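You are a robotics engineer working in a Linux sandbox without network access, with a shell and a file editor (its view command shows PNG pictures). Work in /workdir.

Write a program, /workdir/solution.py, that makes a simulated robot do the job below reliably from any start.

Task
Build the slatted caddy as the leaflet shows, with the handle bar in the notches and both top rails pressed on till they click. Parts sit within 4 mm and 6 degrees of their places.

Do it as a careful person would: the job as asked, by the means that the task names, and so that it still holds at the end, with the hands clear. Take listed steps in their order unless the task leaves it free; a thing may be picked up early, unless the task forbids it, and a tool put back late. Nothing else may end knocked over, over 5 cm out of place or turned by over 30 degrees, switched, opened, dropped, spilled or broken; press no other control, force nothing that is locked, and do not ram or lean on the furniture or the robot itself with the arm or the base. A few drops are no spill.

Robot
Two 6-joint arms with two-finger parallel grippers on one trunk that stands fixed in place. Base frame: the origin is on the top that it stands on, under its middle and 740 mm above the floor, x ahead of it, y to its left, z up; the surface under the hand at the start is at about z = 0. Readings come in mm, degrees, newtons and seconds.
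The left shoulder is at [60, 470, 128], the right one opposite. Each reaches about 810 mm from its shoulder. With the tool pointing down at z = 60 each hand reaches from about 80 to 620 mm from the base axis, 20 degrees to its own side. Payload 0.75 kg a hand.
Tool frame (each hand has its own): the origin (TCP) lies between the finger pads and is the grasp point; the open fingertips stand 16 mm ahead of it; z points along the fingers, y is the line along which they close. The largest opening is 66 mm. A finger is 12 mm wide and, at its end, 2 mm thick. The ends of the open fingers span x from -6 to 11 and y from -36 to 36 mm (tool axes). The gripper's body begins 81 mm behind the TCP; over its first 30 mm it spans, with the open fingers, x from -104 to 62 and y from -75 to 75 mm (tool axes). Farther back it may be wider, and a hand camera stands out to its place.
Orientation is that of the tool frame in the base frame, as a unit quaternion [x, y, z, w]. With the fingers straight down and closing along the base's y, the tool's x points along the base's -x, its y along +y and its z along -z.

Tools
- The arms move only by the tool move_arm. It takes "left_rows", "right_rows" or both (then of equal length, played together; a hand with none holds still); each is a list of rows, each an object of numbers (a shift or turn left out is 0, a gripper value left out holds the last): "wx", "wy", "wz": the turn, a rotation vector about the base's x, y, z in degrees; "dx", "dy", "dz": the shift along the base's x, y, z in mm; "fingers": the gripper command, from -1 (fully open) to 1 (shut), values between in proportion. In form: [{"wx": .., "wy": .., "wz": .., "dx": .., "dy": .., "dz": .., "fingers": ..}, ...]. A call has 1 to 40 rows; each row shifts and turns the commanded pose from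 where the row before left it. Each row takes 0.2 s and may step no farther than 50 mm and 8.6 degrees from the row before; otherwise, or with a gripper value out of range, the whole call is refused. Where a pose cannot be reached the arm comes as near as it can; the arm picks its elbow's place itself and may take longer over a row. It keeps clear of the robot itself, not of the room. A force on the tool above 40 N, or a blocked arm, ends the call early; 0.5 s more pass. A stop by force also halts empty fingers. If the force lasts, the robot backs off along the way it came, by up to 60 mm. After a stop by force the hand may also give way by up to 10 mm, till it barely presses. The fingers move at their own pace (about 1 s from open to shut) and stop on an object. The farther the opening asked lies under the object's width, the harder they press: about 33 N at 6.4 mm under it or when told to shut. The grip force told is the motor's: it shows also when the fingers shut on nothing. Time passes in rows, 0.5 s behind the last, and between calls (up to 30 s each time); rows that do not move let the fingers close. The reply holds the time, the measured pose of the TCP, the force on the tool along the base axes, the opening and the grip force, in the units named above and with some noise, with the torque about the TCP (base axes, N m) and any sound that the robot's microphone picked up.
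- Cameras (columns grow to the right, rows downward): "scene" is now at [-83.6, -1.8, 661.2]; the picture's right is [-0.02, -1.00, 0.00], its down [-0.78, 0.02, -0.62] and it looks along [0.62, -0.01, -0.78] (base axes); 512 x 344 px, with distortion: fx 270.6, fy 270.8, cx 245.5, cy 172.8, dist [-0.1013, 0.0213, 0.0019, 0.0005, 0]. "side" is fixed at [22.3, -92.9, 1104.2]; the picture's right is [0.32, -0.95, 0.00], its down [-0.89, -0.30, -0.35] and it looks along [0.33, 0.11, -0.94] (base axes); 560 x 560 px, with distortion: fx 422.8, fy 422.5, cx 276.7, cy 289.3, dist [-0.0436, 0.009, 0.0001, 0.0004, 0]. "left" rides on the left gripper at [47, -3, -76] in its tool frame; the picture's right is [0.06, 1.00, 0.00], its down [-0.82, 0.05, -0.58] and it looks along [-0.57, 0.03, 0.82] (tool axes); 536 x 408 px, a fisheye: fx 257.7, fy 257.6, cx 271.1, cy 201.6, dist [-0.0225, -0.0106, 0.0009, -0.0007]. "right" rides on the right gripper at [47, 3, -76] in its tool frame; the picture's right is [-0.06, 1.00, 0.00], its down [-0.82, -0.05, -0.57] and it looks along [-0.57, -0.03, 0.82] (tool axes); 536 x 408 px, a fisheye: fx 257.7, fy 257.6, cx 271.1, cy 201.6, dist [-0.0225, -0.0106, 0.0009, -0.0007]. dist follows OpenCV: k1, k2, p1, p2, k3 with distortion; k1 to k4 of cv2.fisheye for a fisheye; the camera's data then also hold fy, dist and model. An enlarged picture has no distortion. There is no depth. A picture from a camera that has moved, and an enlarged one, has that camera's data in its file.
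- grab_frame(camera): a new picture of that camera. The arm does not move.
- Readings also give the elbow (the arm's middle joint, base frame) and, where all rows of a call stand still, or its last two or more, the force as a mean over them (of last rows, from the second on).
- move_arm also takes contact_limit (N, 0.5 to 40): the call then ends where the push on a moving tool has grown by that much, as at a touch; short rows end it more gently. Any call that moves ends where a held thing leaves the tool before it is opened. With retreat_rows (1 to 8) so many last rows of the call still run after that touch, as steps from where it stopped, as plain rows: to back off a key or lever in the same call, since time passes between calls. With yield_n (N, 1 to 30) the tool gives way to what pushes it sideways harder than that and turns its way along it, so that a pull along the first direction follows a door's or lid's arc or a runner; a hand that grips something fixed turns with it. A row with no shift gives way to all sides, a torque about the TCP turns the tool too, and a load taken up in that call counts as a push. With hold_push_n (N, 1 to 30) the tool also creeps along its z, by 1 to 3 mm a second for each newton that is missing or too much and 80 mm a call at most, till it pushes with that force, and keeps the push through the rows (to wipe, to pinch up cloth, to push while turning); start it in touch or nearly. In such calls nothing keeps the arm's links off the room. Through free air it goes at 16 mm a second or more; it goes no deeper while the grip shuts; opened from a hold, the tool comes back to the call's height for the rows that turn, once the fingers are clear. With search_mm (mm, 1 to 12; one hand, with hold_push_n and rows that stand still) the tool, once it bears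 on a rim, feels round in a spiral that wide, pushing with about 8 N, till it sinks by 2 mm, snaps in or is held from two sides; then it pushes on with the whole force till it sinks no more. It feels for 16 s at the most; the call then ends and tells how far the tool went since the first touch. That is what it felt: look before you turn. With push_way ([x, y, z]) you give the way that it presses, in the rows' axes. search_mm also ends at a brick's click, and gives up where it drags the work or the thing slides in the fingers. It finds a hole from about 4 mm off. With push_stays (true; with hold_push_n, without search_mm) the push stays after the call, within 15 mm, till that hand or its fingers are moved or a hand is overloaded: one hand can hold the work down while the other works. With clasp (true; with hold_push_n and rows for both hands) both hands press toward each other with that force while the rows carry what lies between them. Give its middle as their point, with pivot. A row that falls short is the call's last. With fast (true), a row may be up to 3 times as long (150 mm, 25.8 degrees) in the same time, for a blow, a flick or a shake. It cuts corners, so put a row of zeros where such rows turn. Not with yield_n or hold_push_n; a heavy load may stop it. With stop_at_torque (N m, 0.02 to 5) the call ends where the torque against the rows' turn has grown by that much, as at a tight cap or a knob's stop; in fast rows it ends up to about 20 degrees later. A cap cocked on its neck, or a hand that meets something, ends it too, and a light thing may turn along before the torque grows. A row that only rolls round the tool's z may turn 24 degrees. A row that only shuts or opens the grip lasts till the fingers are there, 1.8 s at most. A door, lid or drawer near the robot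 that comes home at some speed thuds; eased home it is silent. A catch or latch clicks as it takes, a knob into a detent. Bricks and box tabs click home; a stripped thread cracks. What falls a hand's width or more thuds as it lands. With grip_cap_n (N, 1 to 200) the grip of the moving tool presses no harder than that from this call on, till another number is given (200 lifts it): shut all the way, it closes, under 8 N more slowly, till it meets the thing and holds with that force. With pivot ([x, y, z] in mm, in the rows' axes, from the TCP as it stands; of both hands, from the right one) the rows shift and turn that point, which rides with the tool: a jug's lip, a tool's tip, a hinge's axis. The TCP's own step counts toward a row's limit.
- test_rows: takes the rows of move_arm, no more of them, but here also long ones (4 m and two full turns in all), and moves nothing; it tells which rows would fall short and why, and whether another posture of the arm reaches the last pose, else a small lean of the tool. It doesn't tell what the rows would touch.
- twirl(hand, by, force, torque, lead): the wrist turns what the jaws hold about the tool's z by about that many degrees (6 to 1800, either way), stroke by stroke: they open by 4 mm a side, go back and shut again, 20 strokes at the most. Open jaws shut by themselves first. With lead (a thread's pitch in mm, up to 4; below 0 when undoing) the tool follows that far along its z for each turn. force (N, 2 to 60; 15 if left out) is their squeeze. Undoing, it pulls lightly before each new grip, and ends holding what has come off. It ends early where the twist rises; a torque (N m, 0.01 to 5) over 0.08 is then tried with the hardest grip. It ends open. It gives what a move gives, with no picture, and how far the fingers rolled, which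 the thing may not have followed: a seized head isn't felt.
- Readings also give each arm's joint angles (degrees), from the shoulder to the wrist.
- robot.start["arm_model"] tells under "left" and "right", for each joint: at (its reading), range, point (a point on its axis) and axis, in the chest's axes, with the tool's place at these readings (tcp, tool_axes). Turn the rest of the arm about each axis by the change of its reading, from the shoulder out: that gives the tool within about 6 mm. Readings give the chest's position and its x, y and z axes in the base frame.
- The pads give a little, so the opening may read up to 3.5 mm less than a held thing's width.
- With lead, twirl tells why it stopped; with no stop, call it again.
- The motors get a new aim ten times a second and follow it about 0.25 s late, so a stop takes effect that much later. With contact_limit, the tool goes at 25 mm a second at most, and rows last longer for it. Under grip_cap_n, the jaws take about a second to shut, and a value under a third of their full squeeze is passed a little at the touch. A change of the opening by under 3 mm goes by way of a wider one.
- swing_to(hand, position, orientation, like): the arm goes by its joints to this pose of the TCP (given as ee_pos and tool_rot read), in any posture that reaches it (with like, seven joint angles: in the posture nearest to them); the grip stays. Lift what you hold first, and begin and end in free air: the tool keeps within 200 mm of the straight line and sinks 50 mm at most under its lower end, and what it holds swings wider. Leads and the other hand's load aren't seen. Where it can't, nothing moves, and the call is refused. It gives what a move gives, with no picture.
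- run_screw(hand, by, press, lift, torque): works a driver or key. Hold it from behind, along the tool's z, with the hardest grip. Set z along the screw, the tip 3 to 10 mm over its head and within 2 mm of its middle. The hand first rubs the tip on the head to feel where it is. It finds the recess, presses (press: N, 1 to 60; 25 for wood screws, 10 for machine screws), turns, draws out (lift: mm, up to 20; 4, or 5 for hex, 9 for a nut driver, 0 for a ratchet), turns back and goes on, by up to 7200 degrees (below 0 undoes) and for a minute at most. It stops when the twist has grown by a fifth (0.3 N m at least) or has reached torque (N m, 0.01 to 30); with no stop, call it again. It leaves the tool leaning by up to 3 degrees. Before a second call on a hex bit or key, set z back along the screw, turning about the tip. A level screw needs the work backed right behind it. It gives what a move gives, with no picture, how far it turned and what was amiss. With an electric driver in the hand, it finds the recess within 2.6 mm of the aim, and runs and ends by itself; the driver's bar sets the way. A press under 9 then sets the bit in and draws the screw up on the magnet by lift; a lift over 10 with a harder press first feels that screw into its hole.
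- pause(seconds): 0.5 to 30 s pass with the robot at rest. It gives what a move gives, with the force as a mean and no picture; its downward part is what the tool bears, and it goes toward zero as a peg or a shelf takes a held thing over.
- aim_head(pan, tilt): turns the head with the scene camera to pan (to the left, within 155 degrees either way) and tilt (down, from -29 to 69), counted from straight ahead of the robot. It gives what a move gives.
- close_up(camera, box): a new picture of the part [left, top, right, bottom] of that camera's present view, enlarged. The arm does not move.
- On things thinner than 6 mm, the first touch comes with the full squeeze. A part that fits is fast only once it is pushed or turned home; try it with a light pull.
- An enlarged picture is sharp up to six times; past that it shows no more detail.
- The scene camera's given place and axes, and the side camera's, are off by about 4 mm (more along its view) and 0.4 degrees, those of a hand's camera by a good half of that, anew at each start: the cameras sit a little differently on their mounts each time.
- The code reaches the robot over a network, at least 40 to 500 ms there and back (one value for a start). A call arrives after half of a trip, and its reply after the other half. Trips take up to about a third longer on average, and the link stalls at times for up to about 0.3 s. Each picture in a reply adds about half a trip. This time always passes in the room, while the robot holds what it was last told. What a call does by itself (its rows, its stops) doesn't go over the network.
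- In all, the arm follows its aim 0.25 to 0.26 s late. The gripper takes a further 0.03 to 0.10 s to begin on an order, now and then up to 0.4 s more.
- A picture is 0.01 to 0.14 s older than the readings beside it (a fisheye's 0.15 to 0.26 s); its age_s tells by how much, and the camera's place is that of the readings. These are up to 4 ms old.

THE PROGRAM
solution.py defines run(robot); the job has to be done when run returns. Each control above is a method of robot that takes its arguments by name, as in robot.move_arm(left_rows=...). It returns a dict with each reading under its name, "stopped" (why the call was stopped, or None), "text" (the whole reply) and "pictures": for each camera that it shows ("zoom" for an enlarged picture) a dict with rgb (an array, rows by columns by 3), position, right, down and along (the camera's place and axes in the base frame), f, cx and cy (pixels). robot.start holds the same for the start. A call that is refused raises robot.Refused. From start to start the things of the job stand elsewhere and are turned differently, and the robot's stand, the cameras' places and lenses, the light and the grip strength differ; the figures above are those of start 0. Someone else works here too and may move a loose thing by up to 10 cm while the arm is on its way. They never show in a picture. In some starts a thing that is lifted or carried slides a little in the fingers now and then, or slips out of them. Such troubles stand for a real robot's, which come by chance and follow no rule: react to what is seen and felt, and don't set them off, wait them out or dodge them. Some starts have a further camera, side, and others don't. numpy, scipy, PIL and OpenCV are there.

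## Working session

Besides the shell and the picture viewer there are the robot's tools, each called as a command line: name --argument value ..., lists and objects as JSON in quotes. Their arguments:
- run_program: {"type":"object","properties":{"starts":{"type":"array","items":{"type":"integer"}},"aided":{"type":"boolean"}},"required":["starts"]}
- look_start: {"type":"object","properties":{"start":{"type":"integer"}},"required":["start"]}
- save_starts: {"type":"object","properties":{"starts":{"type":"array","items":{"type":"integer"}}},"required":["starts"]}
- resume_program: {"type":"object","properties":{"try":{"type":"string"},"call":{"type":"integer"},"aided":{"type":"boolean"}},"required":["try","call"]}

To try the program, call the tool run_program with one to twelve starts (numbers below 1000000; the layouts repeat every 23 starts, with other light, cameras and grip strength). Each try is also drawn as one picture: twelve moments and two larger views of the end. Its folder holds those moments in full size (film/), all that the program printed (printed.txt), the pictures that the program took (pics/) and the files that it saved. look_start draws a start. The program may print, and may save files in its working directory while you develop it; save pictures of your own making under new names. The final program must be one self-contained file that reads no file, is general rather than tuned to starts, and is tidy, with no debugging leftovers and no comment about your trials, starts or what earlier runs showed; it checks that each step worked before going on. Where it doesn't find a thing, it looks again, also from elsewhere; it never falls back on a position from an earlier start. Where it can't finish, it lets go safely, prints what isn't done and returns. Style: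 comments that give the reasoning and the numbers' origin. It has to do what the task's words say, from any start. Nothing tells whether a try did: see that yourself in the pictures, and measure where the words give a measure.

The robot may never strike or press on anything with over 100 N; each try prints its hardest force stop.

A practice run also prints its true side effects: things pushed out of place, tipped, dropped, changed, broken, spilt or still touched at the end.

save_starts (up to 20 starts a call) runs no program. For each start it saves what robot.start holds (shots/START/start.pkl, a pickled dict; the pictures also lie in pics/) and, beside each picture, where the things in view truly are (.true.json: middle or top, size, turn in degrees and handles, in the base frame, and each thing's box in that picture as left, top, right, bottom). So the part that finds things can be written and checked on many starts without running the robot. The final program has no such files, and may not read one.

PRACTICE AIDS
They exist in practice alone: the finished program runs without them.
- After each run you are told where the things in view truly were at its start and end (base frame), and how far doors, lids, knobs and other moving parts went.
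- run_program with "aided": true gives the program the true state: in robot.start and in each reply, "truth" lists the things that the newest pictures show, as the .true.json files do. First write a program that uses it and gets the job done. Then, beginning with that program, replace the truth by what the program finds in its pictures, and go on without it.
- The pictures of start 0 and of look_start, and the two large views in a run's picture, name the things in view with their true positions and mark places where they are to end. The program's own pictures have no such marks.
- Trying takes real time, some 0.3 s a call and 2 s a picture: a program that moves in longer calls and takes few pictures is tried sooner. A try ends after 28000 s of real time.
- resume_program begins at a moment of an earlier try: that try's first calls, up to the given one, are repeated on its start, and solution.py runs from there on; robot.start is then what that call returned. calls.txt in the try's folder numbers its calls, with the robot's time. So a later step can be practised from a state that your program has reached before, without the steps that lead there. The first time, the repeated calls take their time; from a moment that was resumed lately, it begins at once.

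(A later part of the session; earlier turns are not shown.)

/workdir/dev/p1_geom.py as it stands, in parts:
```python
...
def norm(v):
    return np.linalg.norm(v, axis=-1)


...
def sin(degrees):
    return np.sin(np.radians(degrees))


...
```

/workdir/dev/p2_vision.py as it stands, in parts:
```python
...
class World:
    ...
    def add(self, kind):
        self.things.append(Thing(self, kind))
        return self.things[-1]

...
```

run_program --starts '[265,266,267,268,269,270,271,272,273,274,275,276]'

```text
start 265: the program ran to its end; ended at 818 s after 421 calls; force stops 0; side effects: none; picture: runs/034_start265/film.png
truly, at the start (base frame, mm): caddy base middle [295.0, -19.0, 59.0], turned 78.0 degrees; long side slat middle [219.0, 226.0, 31.0], turned -83.0 degrees; plain end slat middle [368.0, -276.0, 31.0], turned -90.0 degrees; long side slat middle [270.0, 232.0, 31.0], turned -83.0 degrees; plain end slat middle [316.0, -276.0, 31.0], turned -90.0 degrees; long side slat middle [322.0, 238.0, 31.0], turned -83.0 degrees; notched end slat middle [264.0, -276.0, 31.0], turned -90.0 degrees; long side slat middle [374.0, 244.0, 31.0], turned -83.0 degrees; notched end slat middle [212.0, -275.0, 31.0], turned -90.0 degrees; handle bar middle [529.0, 323.0, 9.0], turned -165.0 degrees; top rail middle [251.0, -402.0, 8.0], turned -84.0 degrees; top rail middle [232.0, -540.0, 8.0], turned -121.0 degrees; slat holder middle [296.0, 235.0, 10.0], turned -83.0 degrees; slat holder middle [290.0, -276.0, 10.0], turned -90.0 degrees; leaflet middle [573.0, -28.0, 133.0], turned -88.0 degrees
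truly, at the end (base frame, mm): caddy base middle [210.0, -32.0, 59.0], turned 123.0 degrees; long side slat middle [262.0, 0.0, 39.0], turned 123.0 degrees; plain end slat middle [156.0, 52.0, 39.0], turned 33.0 degrees; long side slat middle [158.0, -67.0, 39.0], turned -57.0 degrees; plain end slat middle [265.0, -116.0, 39.0], turned -147.0 degrees; long side slat middle [262.0, 0.0, 84.0], turned -57.0 degrees; notched end slat middle [155.0, 52.0, 84.0], turned 33.0 degrees; long side slat middle [158.0, -67.0, 84.0], turned -57.0 degrees; notched end slat middle [264.0, -116.0, 84.0], turned -147.0 degrees; handle bar middle [209.0, -33.0, 97.0], turned 123.0 degrees; top rail middle [266.0, -118.0, 114.0], turned 123.0 degrees; top rail middle [154.0, 54.0, 114.0], turned -57.0 degrees; slat holder middle [290.0, -276.0, 10.0], turned -90.0 degrees; slat holder middle [296.0, 235.0, 10.0], turned -83.0 degrees
The caddy is built.

start 266: the program ran to its end; ended at 896 s after 394 calls; force stops 0; side effects: none; picture: runs/034_start266/film.png
truly, at the start (base frame, mm): caddy base middle [215.0, 0.0, 59.0], turned -49.0 degrees; long side slat middle [160.0, 309.0, 31.0], turned -114.0 degrees; plain end slat middle [309.0, -224.0, 31.0], turned -88.0 degrees; long side slat middle [207.0, 288.0, 31.0], turned -114.0 degrees; plain end slat middle [257.0, -225.0, 31.0], turned -88.0 degrees; long side slat middle [255.0, 267.0, 31.0], turned -114.0 degrees; notched end slat middle [205.0, -227.0, 31.0], turned -88.0 degrees; long side slat middle [303.0, 246.0, 31.0], turned -114.0 degrees; notched end slat middle [153.0, -229.0, 31.0], turned -88.0 degrees; handle bar middle [498.0, 380.0, 9.0], turned 71.0 degrees; top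 rail middle [450.0, -323.0, 8.0], turned 7.0 degrees; top rail middle [300.0, -414.0, 8.0], turned -64.0 degrees; leaflet middle [541.0, -1.0, 133.0], turned -97.0 degrees; slat holder middle [231.0, -226.0, 10.0], turned -88.0 degrees; slat holder middle [231.0, 278.0, 10.0], turned -114.0 degrees
truly, at the end (base frame, mm): caddy base middle [215.0, 1.0, 59.0], turned -49.0 degrees; long side slat middle [262.0, 41.0, 39.0], turned 131.0 degrees; plain end slat middle [149.0, 77.0, 39.0], turned 42.0 degrees; long side slat middle [169.0, -42.0, 39.0], turned 131.0 degrees; plain end slat middle [282.0, -74.0, 39.0], turned -138.0 degrees; long side slat middle [262.0, 41.0, 84.0], turned 131.0 degrees; notched end slat middle [149.0, 75.0, 84.0], turned 41.0 degrees; long side slat middle [169.0, -41.0, 84.0], turned 131.0 degrees; notched end slat middle [281.0, -75.0, 84.0], turned -139.0 degrees; handle bar middle [215.0, -1.0, 97.0], turned 131.0 degrees; top rail middle [147.0, 78.0, 114.0], turned 131.0 degrees; top rail middle [283.0, -77.0, 114.0], turned 132.0 degrees; slat holder middle [231.0, 278.0, 10.0], turned -114.0 degrees; slat holder middle [231.0, -226.0, 10.0], turned -88.0 degrees
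Setback: the top rail is not where it was.
The caddy is built.

start 267: the program ran to its end; ended at 935 s after 441 calls; force stops 0; side effects: none; picture: runs/034_start267/film.png
truly, at the start (base frame, mm): caddy base middle [235.0, -89.0, 59.0], turned 123.0 degrees; long side slat middle [151.0, 179.0, 31.0], turned -88.0 degrees; plain end slat middle [353.0, -320.0, 31.0], turned -91.0 degrees; long side slat middle [203.0, 180.0, 31.0], turned -88.0 degrees; plain end slat middle [301.0, -319.0, 31.0], turned -91.0 degrees; long side slat middle [255.0, 182.0, 31.0], turned -88.0 degrees; notched end slat middle [249.0, -318.0, 31.0], turned -91.0 degrees; long side slat middle [307.0, 183.0, 31.0], turned -88.0 degrees; notched end slat middle [197.0, -317.0, 31.0], turned -91.0 degrees; handle bar middle [370.0, 189.0, 9.0], turned 94.0 degrees; top rail middle [307.0, -428.0, 8.0], turned -83.0 degrees; top rail middle [333.0, -539.0, 8.0], turned 125.0 degrees; slat holder middle [229.0, 181.0, 10.0], turned -88.0 degrees; slat holder middle [275.0, -319.0, 10.0], turned -91.0 degrees; leaflet middle [585.0, -139.0, 133.0], turned -91.0 degrees
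truly, at the end (base frame, mm): caddy base middle [204.0, -61.0, 59.0], turned 117.0 degrees; long side slat middle [259.0, -35.0, 39.0], turned -63.0 degrees; plain end slat middle [159.0, 28.0, 39.0], turned 26.0 degrees; long side slat middle [149.0, -90.0, 39.0], turned -64.0 degrees; plain end slat middle [249.0, -150.0, 39.0], turned -153.0 degrees; long side slat middle [260.0, -35.0, 84.0], turned -64.0 degrees; notched end slat middle [160.0, 29.0, 84.0], turned 27.0 degrees; long side slat middle [149.0, -91.0, 84.0], turned -63.0 degrees; notched end slat middle [250.0, -150.0, 84.0], turned -153.0 degrees; handle bar middle [205.0, -60.0, 97.0], turned 117.0 degrees; top rail middle [250.0, -154.0, 114.0], turned 117.0 degrees; top rail middle [158.0, 31.0, 114.0], turned -63.0 degrees; slat holder middle [275.0, -319.0, 10.0], turned -91.0 degrees
Setback: the base is not where it was.
The caddy is built.

start 268: the program ran to its end; ended at 762 s after 400 calls; force stops 0; side effects: none; picture: runs/034_start268/film.png
truly, at the start (base frame, mm): caddy base middle [196.0, 30.0, 59.0], turned 12.0 degrees; long side slat middle [172.0, 246.0, 31.0], turned -77.0 degrees; plain end slat middle [416.0, -193.0, 31.0], turned -90.0 degrees; long side slat middle [222.0, 257.0, 31.0], turned -77.0 degrees; plain end slat middle [364.0, -193.0, 31.0], turned -90.0 degrees; long side slat middle [273.0, 269.0, 31.0], turned -77.0 degrees; notched end slat middle [312.0, -194.0, 31.0], turned -90.0 degrees; long side slat middle [324.0, 281.0, 31.0], turned -77.0 degrees; notched end slat middle [260.0, -194.0, 31.0], turned -90.0 degrees; handle bar middle [488.0, 318.0, 9.0], turned -67.0 degrees; top rail middle [385.0, -332.0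, 8.0], turned -79.0 degrees; top rail middle [343.0, -451.0, 8.0], turned 57.0 degrees; slat holder middle [248.0, 263.0, 10.0], turned -77.0 degrees; slat holder middle [338.0, -193.0, 10.0], turned -90.0 degrees
truly, at the end (base frame, mm): caddy base middle [219.0, 9.0, 59.0], turned -33.0 degrees; long side slat middle [254.0, 60.0, 39.0], turned -33.0 degrees; plain end slat middle [136.0, 64.0, 39.0], turned 57.0 degrees; long side slat middle [185.0, -44.0, 39.0], turned 147.0 degrees; plain end slat middle [304.0, -45.0, 39.0], turned -123.0 degrees; long side slat middle [254.0, 59.0, 84.0], turned 147.0 degrees; notched end slat middle [135.0, 63.0, 84.0], turned -123.0 degrees; long side slat middle [186.0, -44.0, 84.0], turned 147.0 degrees; notched end slat middle [303.0, -47.0, 83.0], turned -123.0 degrees; handle bar middle [218.0, 7.0, 97.0], turned -33.0 degrees; top rail middle [133.0, 65.0, 114.0], turned 147.0 degrees; top rail middle [305.0, -48.0, 114.0], turned 147.0 degrees; slat holder middle [248.0, 263.0, 10.0], turned -77.0 degrees
The caddy is built.

start 269: the program ran to its end; ended at 841 s after 391 calls; force stops 0; side effects: none; picture: runs/034_start269/film.png
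truly, at the start (base frame, mm): caddy base middle [213.0, -37.0, 59.0], turned 9.0 degrees; long side slat middle [174.0, 211.0, 31.0], turned -106.0 degrees; plain end slat middle [378.0, -263.0, 31.0], turned -80.0 degrees; long side slat middle [224.0, 196.0, 31.0], turned -106.0 degrees; plain end slat middle [327.0, -272.0, 31.0], turned -80.0 degrees; long side slat middle [274.0, 181.0, 31.0], turned -106.0 degrees; notched end slat middle [275.0, -281.0, 31.0], turned -80.0 degrees; long side slat middle [324.0, 167.0, 31.0], turned -106.0 degrees; notched end slat middle [224.0, -291.0, 31.0], turned -80.0 degrees; handle bar middle [435.0, -59.0, 9.0], turned 98.0 degrees; top rail middle [485.0, -391.0, 8.0], turned 175.0 degrees; top rail middle [345.0, -471.0, 8.0], turned 124.0 degrees; slat holder middle [301.0, -277.0, 10.0], turned -80.0 degrees; slat holder middle [249.0, 189.0, 10.0], turned -106.0 degrees; leaflet middle [621.0, 38.0, 133.0], turned -93.0 degrees
truly, at the end (base frame, mm): caddy base middle [215.0, -46.0, 59.0], turned -59.0 degrees; long side slat middle [268.0, -15.0, 39.0], turned 121.0 degrees; plain end slat middle [163.0, 40.0, 39.0], turned 32.0 degrees; long side slat middle [162.0, -80.0, 39.0], turned -58.0 degrees; plain end slat middle [267.0, -131.0, 39.0], turned 32.0 degrees; long side slat middle [268.0, -15.0, 84.0], turned -59.0 degrees; notched end slat middle [268.0, -131.0, 84.0], turned 31.0 degrees; long side slat middle [162.0, -80.0, 84.0], turned -59.0 degrees; notched end slat middle [162.0, 39.0, 84.0], turned 31.0 degrees; handle bar middle [215.0, -45.0, 97.0], turned -58.0 degrees; top rail middle [161.0, 41.0, 114.0], turned -58.0 degrees; top rail middle [268.0, -134.0, 114.0], turned 122.0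 degrees; slat holder middle [301.0, -277.0, 10.0], turned -80.0 degrees
The caddy is built.

start 270: the program ran to its end; ended at 702 s after 359 calls; force stops 0; side effects: none; picture: runs/034_start270/film.png
truly, at the start (base frame, mm): caddy base middle [237.0, -36.0, 59.0], turned -42.0 degrees; long side slat middle [145.0, 210.0, 31.0], turned -75.0 degrees; plain end slat middle [376.0, -263.0, 31.0], turned -90.0 degrees; long side slat middle [195.0, 223.0, 31.0], turned -75.0 degrees; plain end slat middle [324.0, -263.0, 31.0], turned -90.0 degrees; long side slat middle [245.0, 237.0, 31.0], turned -75.0 degrees; notched end slat middle [272.0, -263.0, 31.0], turned -90.0 degrees; long side slat middle [296.0, 250.0, 31.0], turned -75.0 degrees; notched end slat middle [220.0, -262.0, 31.0], turned -90.0 degrees; handle bar middle [485.0, 267.0, 9.0], turned 16.0 degrees; top rail middle [422.0, -75.0, 8.0], turned -1.0 degrees; top rail middle [370.0, -401.0, 8.0], turned 101.0 degrees; slat holder middle [220.0, 230.0, 10.0], turned -75.0 degrees; slat holder middle [298.0, -263.0, 10.0], turned -90.0 degrees; leaflet middle [606.0, -36.0, 133.0], turned -85.0 degrees
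truly, at the end (base frame, mm): caddy base middle [237.0, -36.0, 59.0], turned -42.0 degrees; long side slat middle [279.0, 9.0, 39.0], turned -42.0 degrees; plain end slat middle [163.0, 31.0, 39.0], turned 49.0 degrees; long side slat middle [197.0, -84.0, 39.0], turned -42.0 degrees; plain end slat middle [312.0, -102.0, 39.0], turned -131.0 degrees; long side slat middle [279.0, 9.0, 84.0], turned -42.0 degrees; notched end slat middle [162.0, 31.0, 84.0], turned -132.0 degrees; long side slat middle [196.0, -83.0, 84.0], turned 138.0 degrees; notched end slat middle [311.0, -103.0, 84.0], turned 48.0 degrees; handle bar middle [237.0, -36.0, 97.0], turned 138.0 degrees; top rail middle [160.0, 33.0, 114.0], turned -41.0 degrees; top rail middle [314.0, -104.0, 114.0], turned 139.0 degrees; slat holder middle [296.0, -263.0, 10.0], turned -90.0 degrees; slat holder middle [220.0, 230.0, 10.0], turned -75.0 degrees
The caddy is built.

start 271: the program ran to its end; ended at 867 s after 433 calls; force stops 0; side effects: none; picture: runs/034_start271/film.png
truly, at the start (base frame, mm): caddy base middle [197.0, -47.0, 59.0], turned 6.0 degrees; long side slat middle [107.0, 253.0, 31.0], turned -122.0 degrees; plain end slat middle [366.0, -269.0, 31.0], turned -85.0 degrees; long side slat middle [151.0, 226.0, 31.0], turned -122.0 degrees; plain end slat middle [314.0, -273.0, 31.0], turned -85.0 degrees; long side slat middle [195.0, 198.0, 31.0], turned -122.0 degrees; notched end slat middle [263.0, -277.0, 31.0], turned -85.0 degrees; long side slat middle [240.0, 171.0, 31.0], turned -122.0 degrees; notched end slat middle [211.0, -282.0, 31.0], turned -85.0 degrees; handle bar middle [421.0, 234.0, 9.0], turned 18.0 degrees; top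 rail middle [325.0, -370.0, 8.0], turned -92.0 degrees; top rail middle [288.0, -522.0, 8.0], turned 65.0 degrees; leaflet middle [566.0, -57.0, 133.0], turned -85.0 degrees; slat holder middle [288.0, -275.0, 10.0], turned -85.0 degrees; slat holder middle [173.0, 212.0, 10.0], turned -122.0 degrees
truly, at the end (base frame, mm): caddy base middle [203.0, -35.0, 59.0], turned -38.0 degrees; long side slat middle [241.0, 14.0, 39.0], turned 142.0 degrees; plain end slat middle [125.0, 28.0, 39.0], turned 52.0 degrees; long side slat middle [165.0, -85.0, 39.0], turned 142.0 degrees; plain end slat middle [280.0, -98.0, 39.0], turned -128.0 degrees; long side slat middle [241.0, 14.0, 84.0], turned 142.0 degrees; notched end slat middle [282.0, -96.0, 84.0], turned -128.0 degrees; long side slat middle [165.0, -85.0, 84.0], turned -38.0 degrees; notched end slat middle [125.0, 28.0, 84.0], turned 51.0 degrees; handle bar middle [204.0, -33.0, 97.0], turned 142.0 degrees; top rail middle [122.0, 29.0, 114.0], turned -38.0 degrees; top rail middle [283.0, -98.0, 114.0], turned -38.0 degrees; slat holder middle [288.0, -275.0, 10.0], turned -85.0 degrees
Setback: the right arm was held up (stopped in row 9 (right hand): the held thing left the tool; the commanded pose is now the measured one).
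Setback: the right arm was held up (stopped in row 12 (right hand): the held thing left the tool; the commanded pose is now the measured one).
The caddy is built.

start 272: the program ran to its end; ended at 826 s after 391 calls; force stops 0; side effects: none; picture: runs/034_start272/film.png
truly, at the start (base frame, mm): caddy base middle [263.0, -34.0, 59.0], turned -99.0 degrees; long side slat middle [162.0, 252.0, 31.0], turned -95.0 degrees; plain end slat middle [314.0, -279.0, 31.0], turned -100.0 degrees; long side slat middle [214.0, 247.0, 31.0], turned -95.0 degrees; plain end slat middle [262.0, -270.0, 31.0], turned -100.0 degrees; long side slat middle [265.0, 242.0, 31.0], turned -95.0 degrees; notched end slat middle [211.0, -261.0, 31.0], turned -100.0 degrees; long side slat middle [317.0, 237.0, 31.0], turned -95.0 degrees; notched end slat middle [160.0, -251.0, 31.0], turned -100.0 degrees; handle bar middle [456.0, 225.0, 9.0], turned -122.0 degrees; top rail middle [327.0, -400.0, 8.0], turned -75.0 degrees; top rail middle [256.0, -505.0, 8.0], turned 100.0 degrees; slat holder middle [239.0, 245.0, 10.0], turned -95.0 degrees; leaflet middle [567.0, -121.0, 133.0], turned -93.0 degrees; slat holder middle [237.0, -265.0, 10.0], turned -100.0 degrees
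truly, at the end (base frame, mm): caddy base middle [208.0, -46.0, 59.0], turned -62.0 degrees; long side slat middle [262.0, -18.0, 39.0], turned 118.0 degrees; plain end slat middle [160.0, 43.0, 39.0], turned 28.0 degrees; long side slat middle [154.0, -77.0, 39.0], turned 118.0 degrees; plain end slat middle [255.0, -134.0, 39.0], turned -152.0 degrees; long side slat middle [263.0, -18.0, 84.0], turned -62.0 degrees; notched end slat middle [255.0, -135.0, 84.0], turned -152.0 degrees; long side slat middle [152.0, -74.0, 84.0], turned -62.0 degrees; notched end slat middle [160.0, 42.0, 84.0], turned -152.0 degrees; handle bar middle [209.0, -47.0, 97.0], turned -62.0 degrees; top rail middle [159.0, 45.0, 114.0], turned 118.0 degrees; top rail middle [256.0, -137.0, 114.0], turned -62.0 degrees; slat holder middle [237.0, -265.0, 10.0], turned -100.0 degrees; slat holder middle [239.0, 245.0, 10.0], turned -96.0 degrees
The caddy is built.

start 273: the program ran to its end; ended at 986 s after 442 calls; force stops 0; side effects: none; picture: runs/034_start273/film.png
truly, at the start (base frame, mm): caddy base middle [202.0, 8.0, 59.0], turned -79.0 degrees; long side slat middle [205.0, 262.0, 31.0], turned -85.0 degrees; plain end slat middle [391.0, -261.0, 31.0], turned -68.0 degrees; long side slat middle [257.0, 266.0, 31.0], turned -85.0 degrees; plain end slat middle [343.0, -281.0, 31.0], turned -68.0 degrees; long side slat middle [309.0, 271.0, 31.0], turned -85.0 degrees; notched end slat middle [295.0, -300.0, 31.0], turned -68.0 degrees; long side slat middle [361.0, 275.0, 31.0], turned -85.0 degrees; notched end slat middle [247.0, -320.0, 31.0], turned -68.0 degrees; handle bar middle [539.0, 295.0, 9.0], turned 85.0 degrees; top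 rail middle [274.0, -546.0, 8.0], turned -83.0 degrees; top rail middle [221.0, -431.0, 8.0], turned -96.0 degrees; slat holder middle [283.0, 268.0, 10.0], turned -85.0 degrees; leaflet middle [595.0, -125.0, 133.0], turned -84.0 degrees; slat holder middle [319.0, -291.0, 10.0], turned -68.0 degrees
truly, at the end (base frame, mm): caddy base middle [189.0, -32.0, 59.0], turned -61.0 degrees; long side slat middle [244.0, -3.0, 39.0], turned 118.0 degrees; plain end slat middle [142.0, 57.0, 39.0], turned 29.0 degrees; long side slat middle [135.0, -63.0, 39.0], turned 118.0 degrees; plain end slat middle [237.0, -120.0, 39.0], turned -151.0 degrees; long side slat middle [244.0, -3.0, 84.0], turned -62.0 degrees; notched end slat middle [142.0, 57.0, 84.0], turned -152.0 degrees; long side slat middle [135.0, -63.0, 84.0], turned -61.0 degrees; notched end slat middle [236.0, -120.0, 84.0], turned -152.0 degrees; handle bar middle [189.0, -32.0, 97.0], turned 118.0 degrees; top rail middle [238.0, -122.0, 114.0], turned 119.0 degrees; top rail middle [140.0, 59.0, 114.0], turned 118.0 degrees; slat holder middle [319.0, -291.0, 10.0], turned -68.0 degrees; slat holder middle [283.0, 268.0, 10.0], turned -85.0 degrees
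Setback: the left arm was held up (stopped in row 19 (left hand): the held thing left the tool; the commanded pose is now the measured one).
Setback: the top rail has slipped in the fingers.
The caddy is built.

start 274: the program ran to its end; ended at 861 s after 433 calls; force stops 0; side effects: none; picture: runs/034_start274/film.png
truly, at the start (base frame, mm): caddy base middle [338.0, -10.0, 59.0], turned -91.0 degrees; long side slat middle [126.0, 257.0, 31.0], turned -99.0 degrees; plain end slat middle [303.0, -218.0, 31.0], turned -94.0 degrees; long side slat middle [177.0, 249.0, 31.0], turned -99.0 degrees; plain end slat middle [251.0, -214.0, 31.0], turned -94.0 degrees; long side slat middle [228.0, 240.0, 31.0], turned -99.0 degrees; notched end slat middle [199.0, -210.0, 31.0], turned -94.0 degrees; long side slat middle [280.0, 232.0, 31.0], turned -99.0 degrees; notched end slat middle [147.0, -206.0, 31.0], turned -94.0 degrees; handle bar middle [420.0, 317.0, 9.0], turned 141.0 degrees; top rail middle [210.0, -327.0, 8.0], turned 94.0 degrees; top rail middle [433.0, -415.0, 8.0], turned -162.0 degrees; slat holder middle [225.0, -212.0, 10.0], turned -94.0 degrees; leaflet middle [609.0, -50.0, 133.0], turned -93.0 degrees; slat holder middle [203.0, 244.0, 10.0], turned -99.0 degrees
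truly, at the end (base frame, mm): caddy base middle [288.0, -7.0, 59.0], turned -54.0 degrees; long side slat middle [337.0, 31.0, 39.0], turned 126.0 degrees; plain end slat middle [229.0, 74.0, 39.0], turned 37.0 degrees; long side slat middle [238.0, -45.0, 39.0], turned 126.0 degrees; plain end slat middle [348.0, -86.0, 39.0], turned -144.0 degrees; long side slat middle [338.0, 29.0, 84.0], turned 126.0 degrees; notched end slat middle [228.0, 74.0, 84.0], turned 36.0 degrees; long side slat middle [238.0, -44.0, 84.0], turned 126.0 degrees; notched end slat middle [347.0, -88.0, 84.0], turned 36.0 degrees; handle bar middle [288.0, -8.0, 97.0], turned 126.0 degrees; top rail middle [349.0, -90.0, 114.0], turned -53.0 degrees; top rail middle [227.0, 76.0, 114.0], turned -54.0 degrees; slat holder middle [203.0, 244.0, 10.0], turned -99.0 degrees; slat holder middle [225.0, -212.0, 10.0], turned -94.0 degrees
Setback: the left arm was held up (stopped in row 16 (left hand): the held thing left the tool; the commanded pose is now the measured one).
The caddy is built.

start 275: the program ran to its end; ended at 872 s after 461 calls; force stops 0; side effects: none; picture: runs/034_start275/film.png
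truly, at the start (base frame, mm): caddy base middle [255.0, -113.0, 59.0], turned 9.0 degrees; long side slat middle [204.0, 137.0, 31.0], turned -94.0 degrees; plain end slat middle [299.0, -285.0, 31.0], turned -84.0 degrees; long side slat middle [255.0, 133.0, 31.0], turned -94.0 degrees; plain end slat middle [247.0, -290.0, 31.0], turned -84.0 degrees; long side slat middle [307.0, 129.0, 31.0], turned -94.0 degrees; notched end slat middle [195.0, -295.0, 31.0], turned -84.0 degrees; long side slat middle [359.0, 125.0, 31.0], turned -94.0 degrees; notched end slat middle [143.0, -300.0, 31.0], turned -84.0 degrees; handle bar middle [490.0, 180.0, 9.0], turned -86.0 degrees; top rail middle [457.0, -415.0, 8.0], turned 96.0 degrees; top rail middle [239.0, -432.0, 8.0], turned -104.0 degrees; slat holder middle [281.0, 131.0, 10.0], turned -94.0 degrees; slat holder middle [221.0, -292.0, 10.0], turned -84.0 degrees; leaflet middle [602.0, -159.0, 133.0], turned -91.0 degrees
truly, at the end (base frame, mm): caddy base middle [236.0, -49.0, 59.0], turned -7.0 degrees; long side slat middle [244.0, 12.0, 39.0], turned -7.0 degrees; plain end slat middle [335.0, -62.0, 39.0], turned 83.0 degrees; long side slat middle [229.0, -110.0, 39.0], turned 173.0 degrees; plain end slat middle [137.0, -36.0, 39.0], turned -97.0 degrees; long side slat middle [245.0, 11.0, 84.0], turned -7.0 degrees; notched end slat middle [137.0, -37.0, 84.0], turned 82.0 degrees; long side slat middle [228.0, -111.0, 84.0], turned 173.0 degrees; notched end slat middle [336.0, -63.0, 84.0], turned 83.0 degrees; handle bar middle [235.0, -50.0, 97.0], turned -8.0 degrees; top rail middle [338.0, -62.0, 114.0], turned 173.0 degrees; top rail middle [134.0, -36.0, 114.0], turned 173.0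 degrees; slat holder middle [221.0, -292.0, 10.0], turned -84.0 degrees
Setback: the handle bar is not where it was.
The caddy is built.

start 276: the program ran to its end; ended at 770 s after 371 calls; force stops 0; side effects: none; picture: runs/034_start276/film.png
truly, at the start (base frame, mm): caddy base middle [249.0, 59.0, 59.0], turned 142.0 degrees; long side slat middle [205.0, 372.0, 31.0], turned -101.0 degrees; plain end slat middle [378.0, -170.0, 31.0], turned -90.0 degrees; long side slat middle [256.0, 362.0, 31.0], turned -101.0 degrees; plain end slat middle [326.0, -170.0, 31.0], turned -90.0 degrees; long side slat middle [307.0, 352.0, 31.0], turned -101.0 degrees; notched end slat middle [274.0, -170.0, 31.0], turned -90.0 degrees; long side slat middle [358.0, 342.0, 31.0], turned -101.0 degrees; notched end slat middle [222.0, -170.0, 31.0], turned -90.0 degrees; handle bar middle [640.0, 339.0, 9.0], turned -58.0 degrees; top rail middle [196.0, -295.0, 8.0], turned 113.0 degrees; top rail middle [411.0, -397.0, 8.0], turned 34.0 degrees; slat holder middle [282.0, 357.0, 10.0], turned -101.0 degrees; slat holder middle [300.0, -170.0, 10.0], turned -90.0 degrees; leaflet middle [617.0, -31.0, 133.0], turned -88.0 degrees
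truly, at the end (base frame, mm): caddy base middle [237.0, 27.0, 59.0], turned 156.0 degrees; long side slat middle [263.0, 82.0, 39.0], turned 156.0 degrees; plain end slat middle [330.0, -13.0, 39.0], turned -114.0 degrees; long side slat middle [213.0, -31.0, 39.0], turned 156.0 degrees; plain end slat middle [146.0, 68.0, 39.0], turned 66.0 degrees; long side slat middle [263.0, 83.0, 84.0], turned 156.0 degrees; notched end slat middle [146.0, 68.0, 84.0], turned -114.0 degrees; long side slat middle [212.0, -31.0, 84.0], turned 156.0 degrees; notched end slat middle [329.0, -14.0, 84.0], turned -114.0 degrees; handle bar middle [238.0, 27.0, 97.0], turned -24.0 degrees; top rail middle [332.0, -15.0, 114.0], turned -24.0 degrees; top rail middle [143.0, 68.0, 114.0], turned 157.0 degrees; slat holder middle [281.0, 357.0, 10.0], turned -101.0 degrees
The caddy is built.
```

```bash
cd /workdir && cp solution.py /tmp/final_034.py && ls runs/034_start273 | head; ls runs/034_start273/film | head -20; tail -3 runs/034_start273/calls.txt | cut -c1-200
```

```text
calls.txt
film
film.png
pics
printed.txt
solution.py
00_0s.png
01_47s.png
02_73s.png
03_123s.png
04_163s.png
05_240s.png
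06_307s.png
07_429s.png
08_536s.png
09_742s.png
10_876s.png
11_986s.png
440 984.1 s move_arm
441 985.1 s swing_to
442 985.4 s close_up
```

View /workdir/runs/034_start273/film.png

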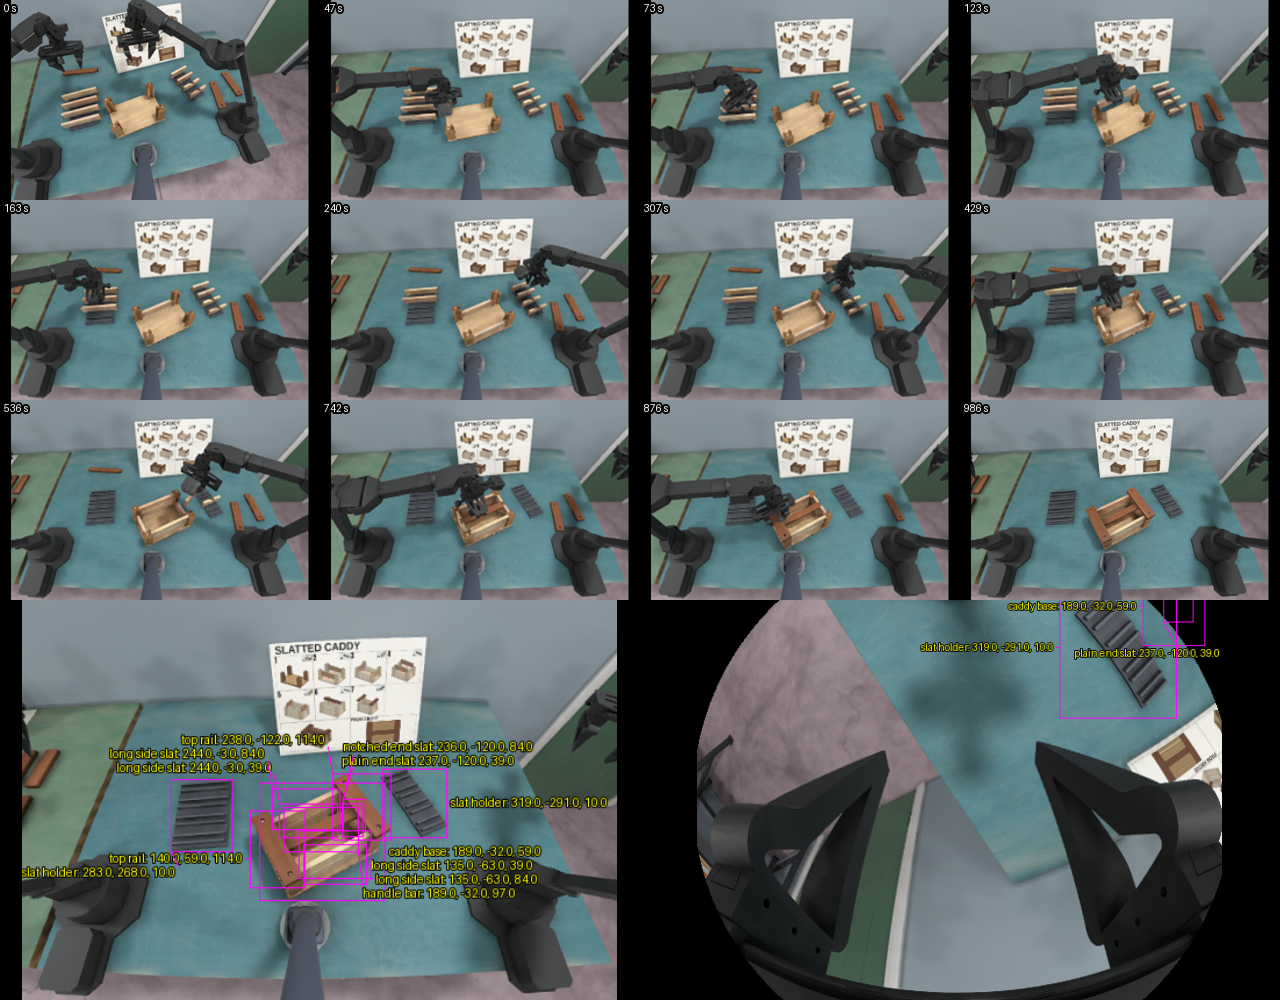

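```bash
cd /workdir && cat > dev/measure.py <<'E'
# lines: start: base x y yaw | kind x y z yaw; ...   (L long, E plain, N notched, B bar, R rail)
import sys, numpy as np
P={'L':[(0,s*62,z,0) for s in(-1,1) for z in(38.5,83.5)],'E':[(s*100,0,38.5,90) for s in(-1,1)],'N':[(s*100,0,83.5,90) for s in(-1,1)],'B':[(0,0,97.5,0)],'R':[(s*103,0,113.5,0) for s in(-1,1)]}
for l in sys.stdin:
    if not l.strip(): continue
    h,r=l.split('|'); n,bx,by,a=h.replace(':','').split(); bx,by,a=float(bx),float(by),float(a); c,s=np.cos(np.radians(a)),np.sin(np.radians(a)); w=[];used=set();rz=[]
    for p in r.split(';'):
        k,*v=p.split(); x,y,z,t=map(float,v); u=np.array([c*(x-bx)+s*(y-by),-s*(x-bx)+c*(y-by),z])
        i=min(range(len(P[k])),key=lambda i:np.linalg.norm(u-P[k][i][:3])); used.add((k,i))
        w.append((np.linalg.norm(u-P[k][i][:3]),abs((t-a-P[k][i][3]+90)%180-90)))
        if k=='R': rz.append(z)
    print(n,'seats',len(used),'worst %.1f mm %.0f deg'%tuple(np.max(w,0)),'rail z',rz)
E
python dev/measure.py <<'E'
265: 210 -32 123|L 262 0 39 123;E 156 52 39 33;L 158 -67 39 -57;E 265 -116 39 -147;L 262 0 84 -57;N 155 52 84 33;L 158 -67 84 -57;N 264 -116 84 -147;B 209 -33 97 123;R 266 -118 114 123;R 154 54 114 -57
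266: 215 1 -49|L 262 41 39 131;E 149 77 39 42;L 169 -42 39 131;E 282 -74 39 -138;L 262 41 84 131;N 149 75 84 41;L 169 -41 84 131;N 281 -75 84 -139;B 215 -1 97 131;R 147 78 114 131;R 283 -77 114 132
267: 204 -61 117|L 259 -35 39 -63;E 159 28 39 26;L 149 -90 39 -64;E 249 -150 39 -153;L 260 -35 84 -64;N 160 29 84 27;L 149 -91 84 -63;N 250 -150 84 -153;B 205 -60 97 117;R 250 -154 114 117;R 158 31 114 -63
268: 219 9 -33|L 254 60 39 -33;E 136 64 39 57;L 185 -44 39 147;E 304 -45 39 -123;L 254 59 84 147;N 135 63 84 -123;L 186 -44 84 147;N 303 -47 83 -123;B 218 7 97 -33;R 133 65 114 147;R 305 -48 114 147
269: 215 -46 -59|L 268 -15 39 121;E 163 40 39 32;L 162 -80 39 -58;E 267 -131 39 32;L 268 -15 84 -59;N 268 -131 84 31;L 162 -80 84 -59;N 162 39 84 31;B 215 -45 97 -58;R 161 41 114 -58;R 268 -134 114 122
270: 237 -36 -42|L 279 9 39 -42;E 163 31 39 49;L 197 -84 39 -42;E 312 -102 39 -131;L 279 9 84 -42;N 162 31 84 -132;L 196 -83 84 138;N 311 -103 84 48;B 237 -36 97 138;R 160 33 114 -41;R 314 -104 114 139
271: 203 -35 -38|L 241 14 39 142;E 125 28 39 52;L 165 -85 39 142;E 280 -98 39 -128;L 241 14 84 142;N 282 -96 84 -128;L 165 -85 84 -38;N 125 28 84 51;B 204 -33 97 142;R 122 29 114 -38;R 283 -98 114 -38
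272: 208 -46 -62|L 262 -18 39 118;E 160 43 39 28;L 154 -77 39 118;E 255 -134 39 -152;L 263 -18 84 -62;N 255 -135 84 -152;L 152 -74 84 -62;N 160 42 84 -152;B 209 -47 97 -62;R 159 45 114 118;R 256 -137 114 -62
273: 189 -32 -61|L 244 -3 39 118;E 142 57 39 29;L 135 -63 39 118;E 237 -120 39 -151;L 244 -3 84 -62;N 142 57 84 -152;L 135 -63 84 -61;N 236 -120 84 -152;B 189 -32 97 118;R 238 -122 114 119;R 140 59 114 118
274: 288 -7 -54|L 337 31 39 126;E 229 74 39 37;L 238 -45 39 126;E 348 -86 39 -144;L 338 29 84 126;N 228 74 84 36;L 238 -44 84 126;N 347 -88 84 36;B 288 -8 97 126;R 349 -90 114 -53;R 227 76 114 -54
275: 236 -49 -7|L 244 12 39 -7;E 335 -62 39 83;L 229 -110 39 173;E 137 -36 39 -97;L 245 11 84 -7;N 137 -37 84 82;L 228 -111 84 173;N 336 -63 84 83;B 235 -50 97 -8;R 338 -62 114 173;R 134 -36 114 173
276: 237 27 156|L 263 82 39 156;E 330 -13 39 -114;L 213 -31 39 156;E 146 68 39 66;L 263 83 84 156;N 146 68 84 -114;L 212 -31 84 156;N 329 -14 84 -114;B 238 27 97 -24;R 332 -15 114 -24;R 143 68 114 157
E
grep -c . runs/034_start27[134]/calls.txt
```

```text
265 seats 11 worst 1.8 mm 0 deg rail z [114.0, 114.0]
266 seats 11 worst 2.5 mm 1 deg rail z [114.0, 114.0]
267 seats 11 worst 2.3 mm 1 deg rail z [114.0, 114.0]
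268 seats 11 worst 2.4 mm 0 deg rail z [114.0, 114.0]
269 seats 11 worst 2.1 mm 1 deg rail z [114.0, 114.0]
270 seats 11 worst 2.5 mm 1 deg rail z [114.0, 114.0]
271 seats 11 worst 2.4 mm 1 deg rail z [114.0, 114.0]
272 seats 11 worst 2.1 mm 0 deg rail z [114.0, 114.0]
273 seats 11 worst 2.2 mm 1 deg rail z [114.0, 114.0]
274 seats 11 worst 2.3 mm 1 deg rail z [114.0, 114.0]
275 seats 11 worst 2.2 mm 1 deg rail z [114.0, 114.0]
276 seats 11 worst 1.9 mm 1 deg rail z [114.0, 114.0]
runs/034_start271/calls.txt:433
runs/034_start273/calls.txt:442
runs/034_start274/calls.txt:433
```

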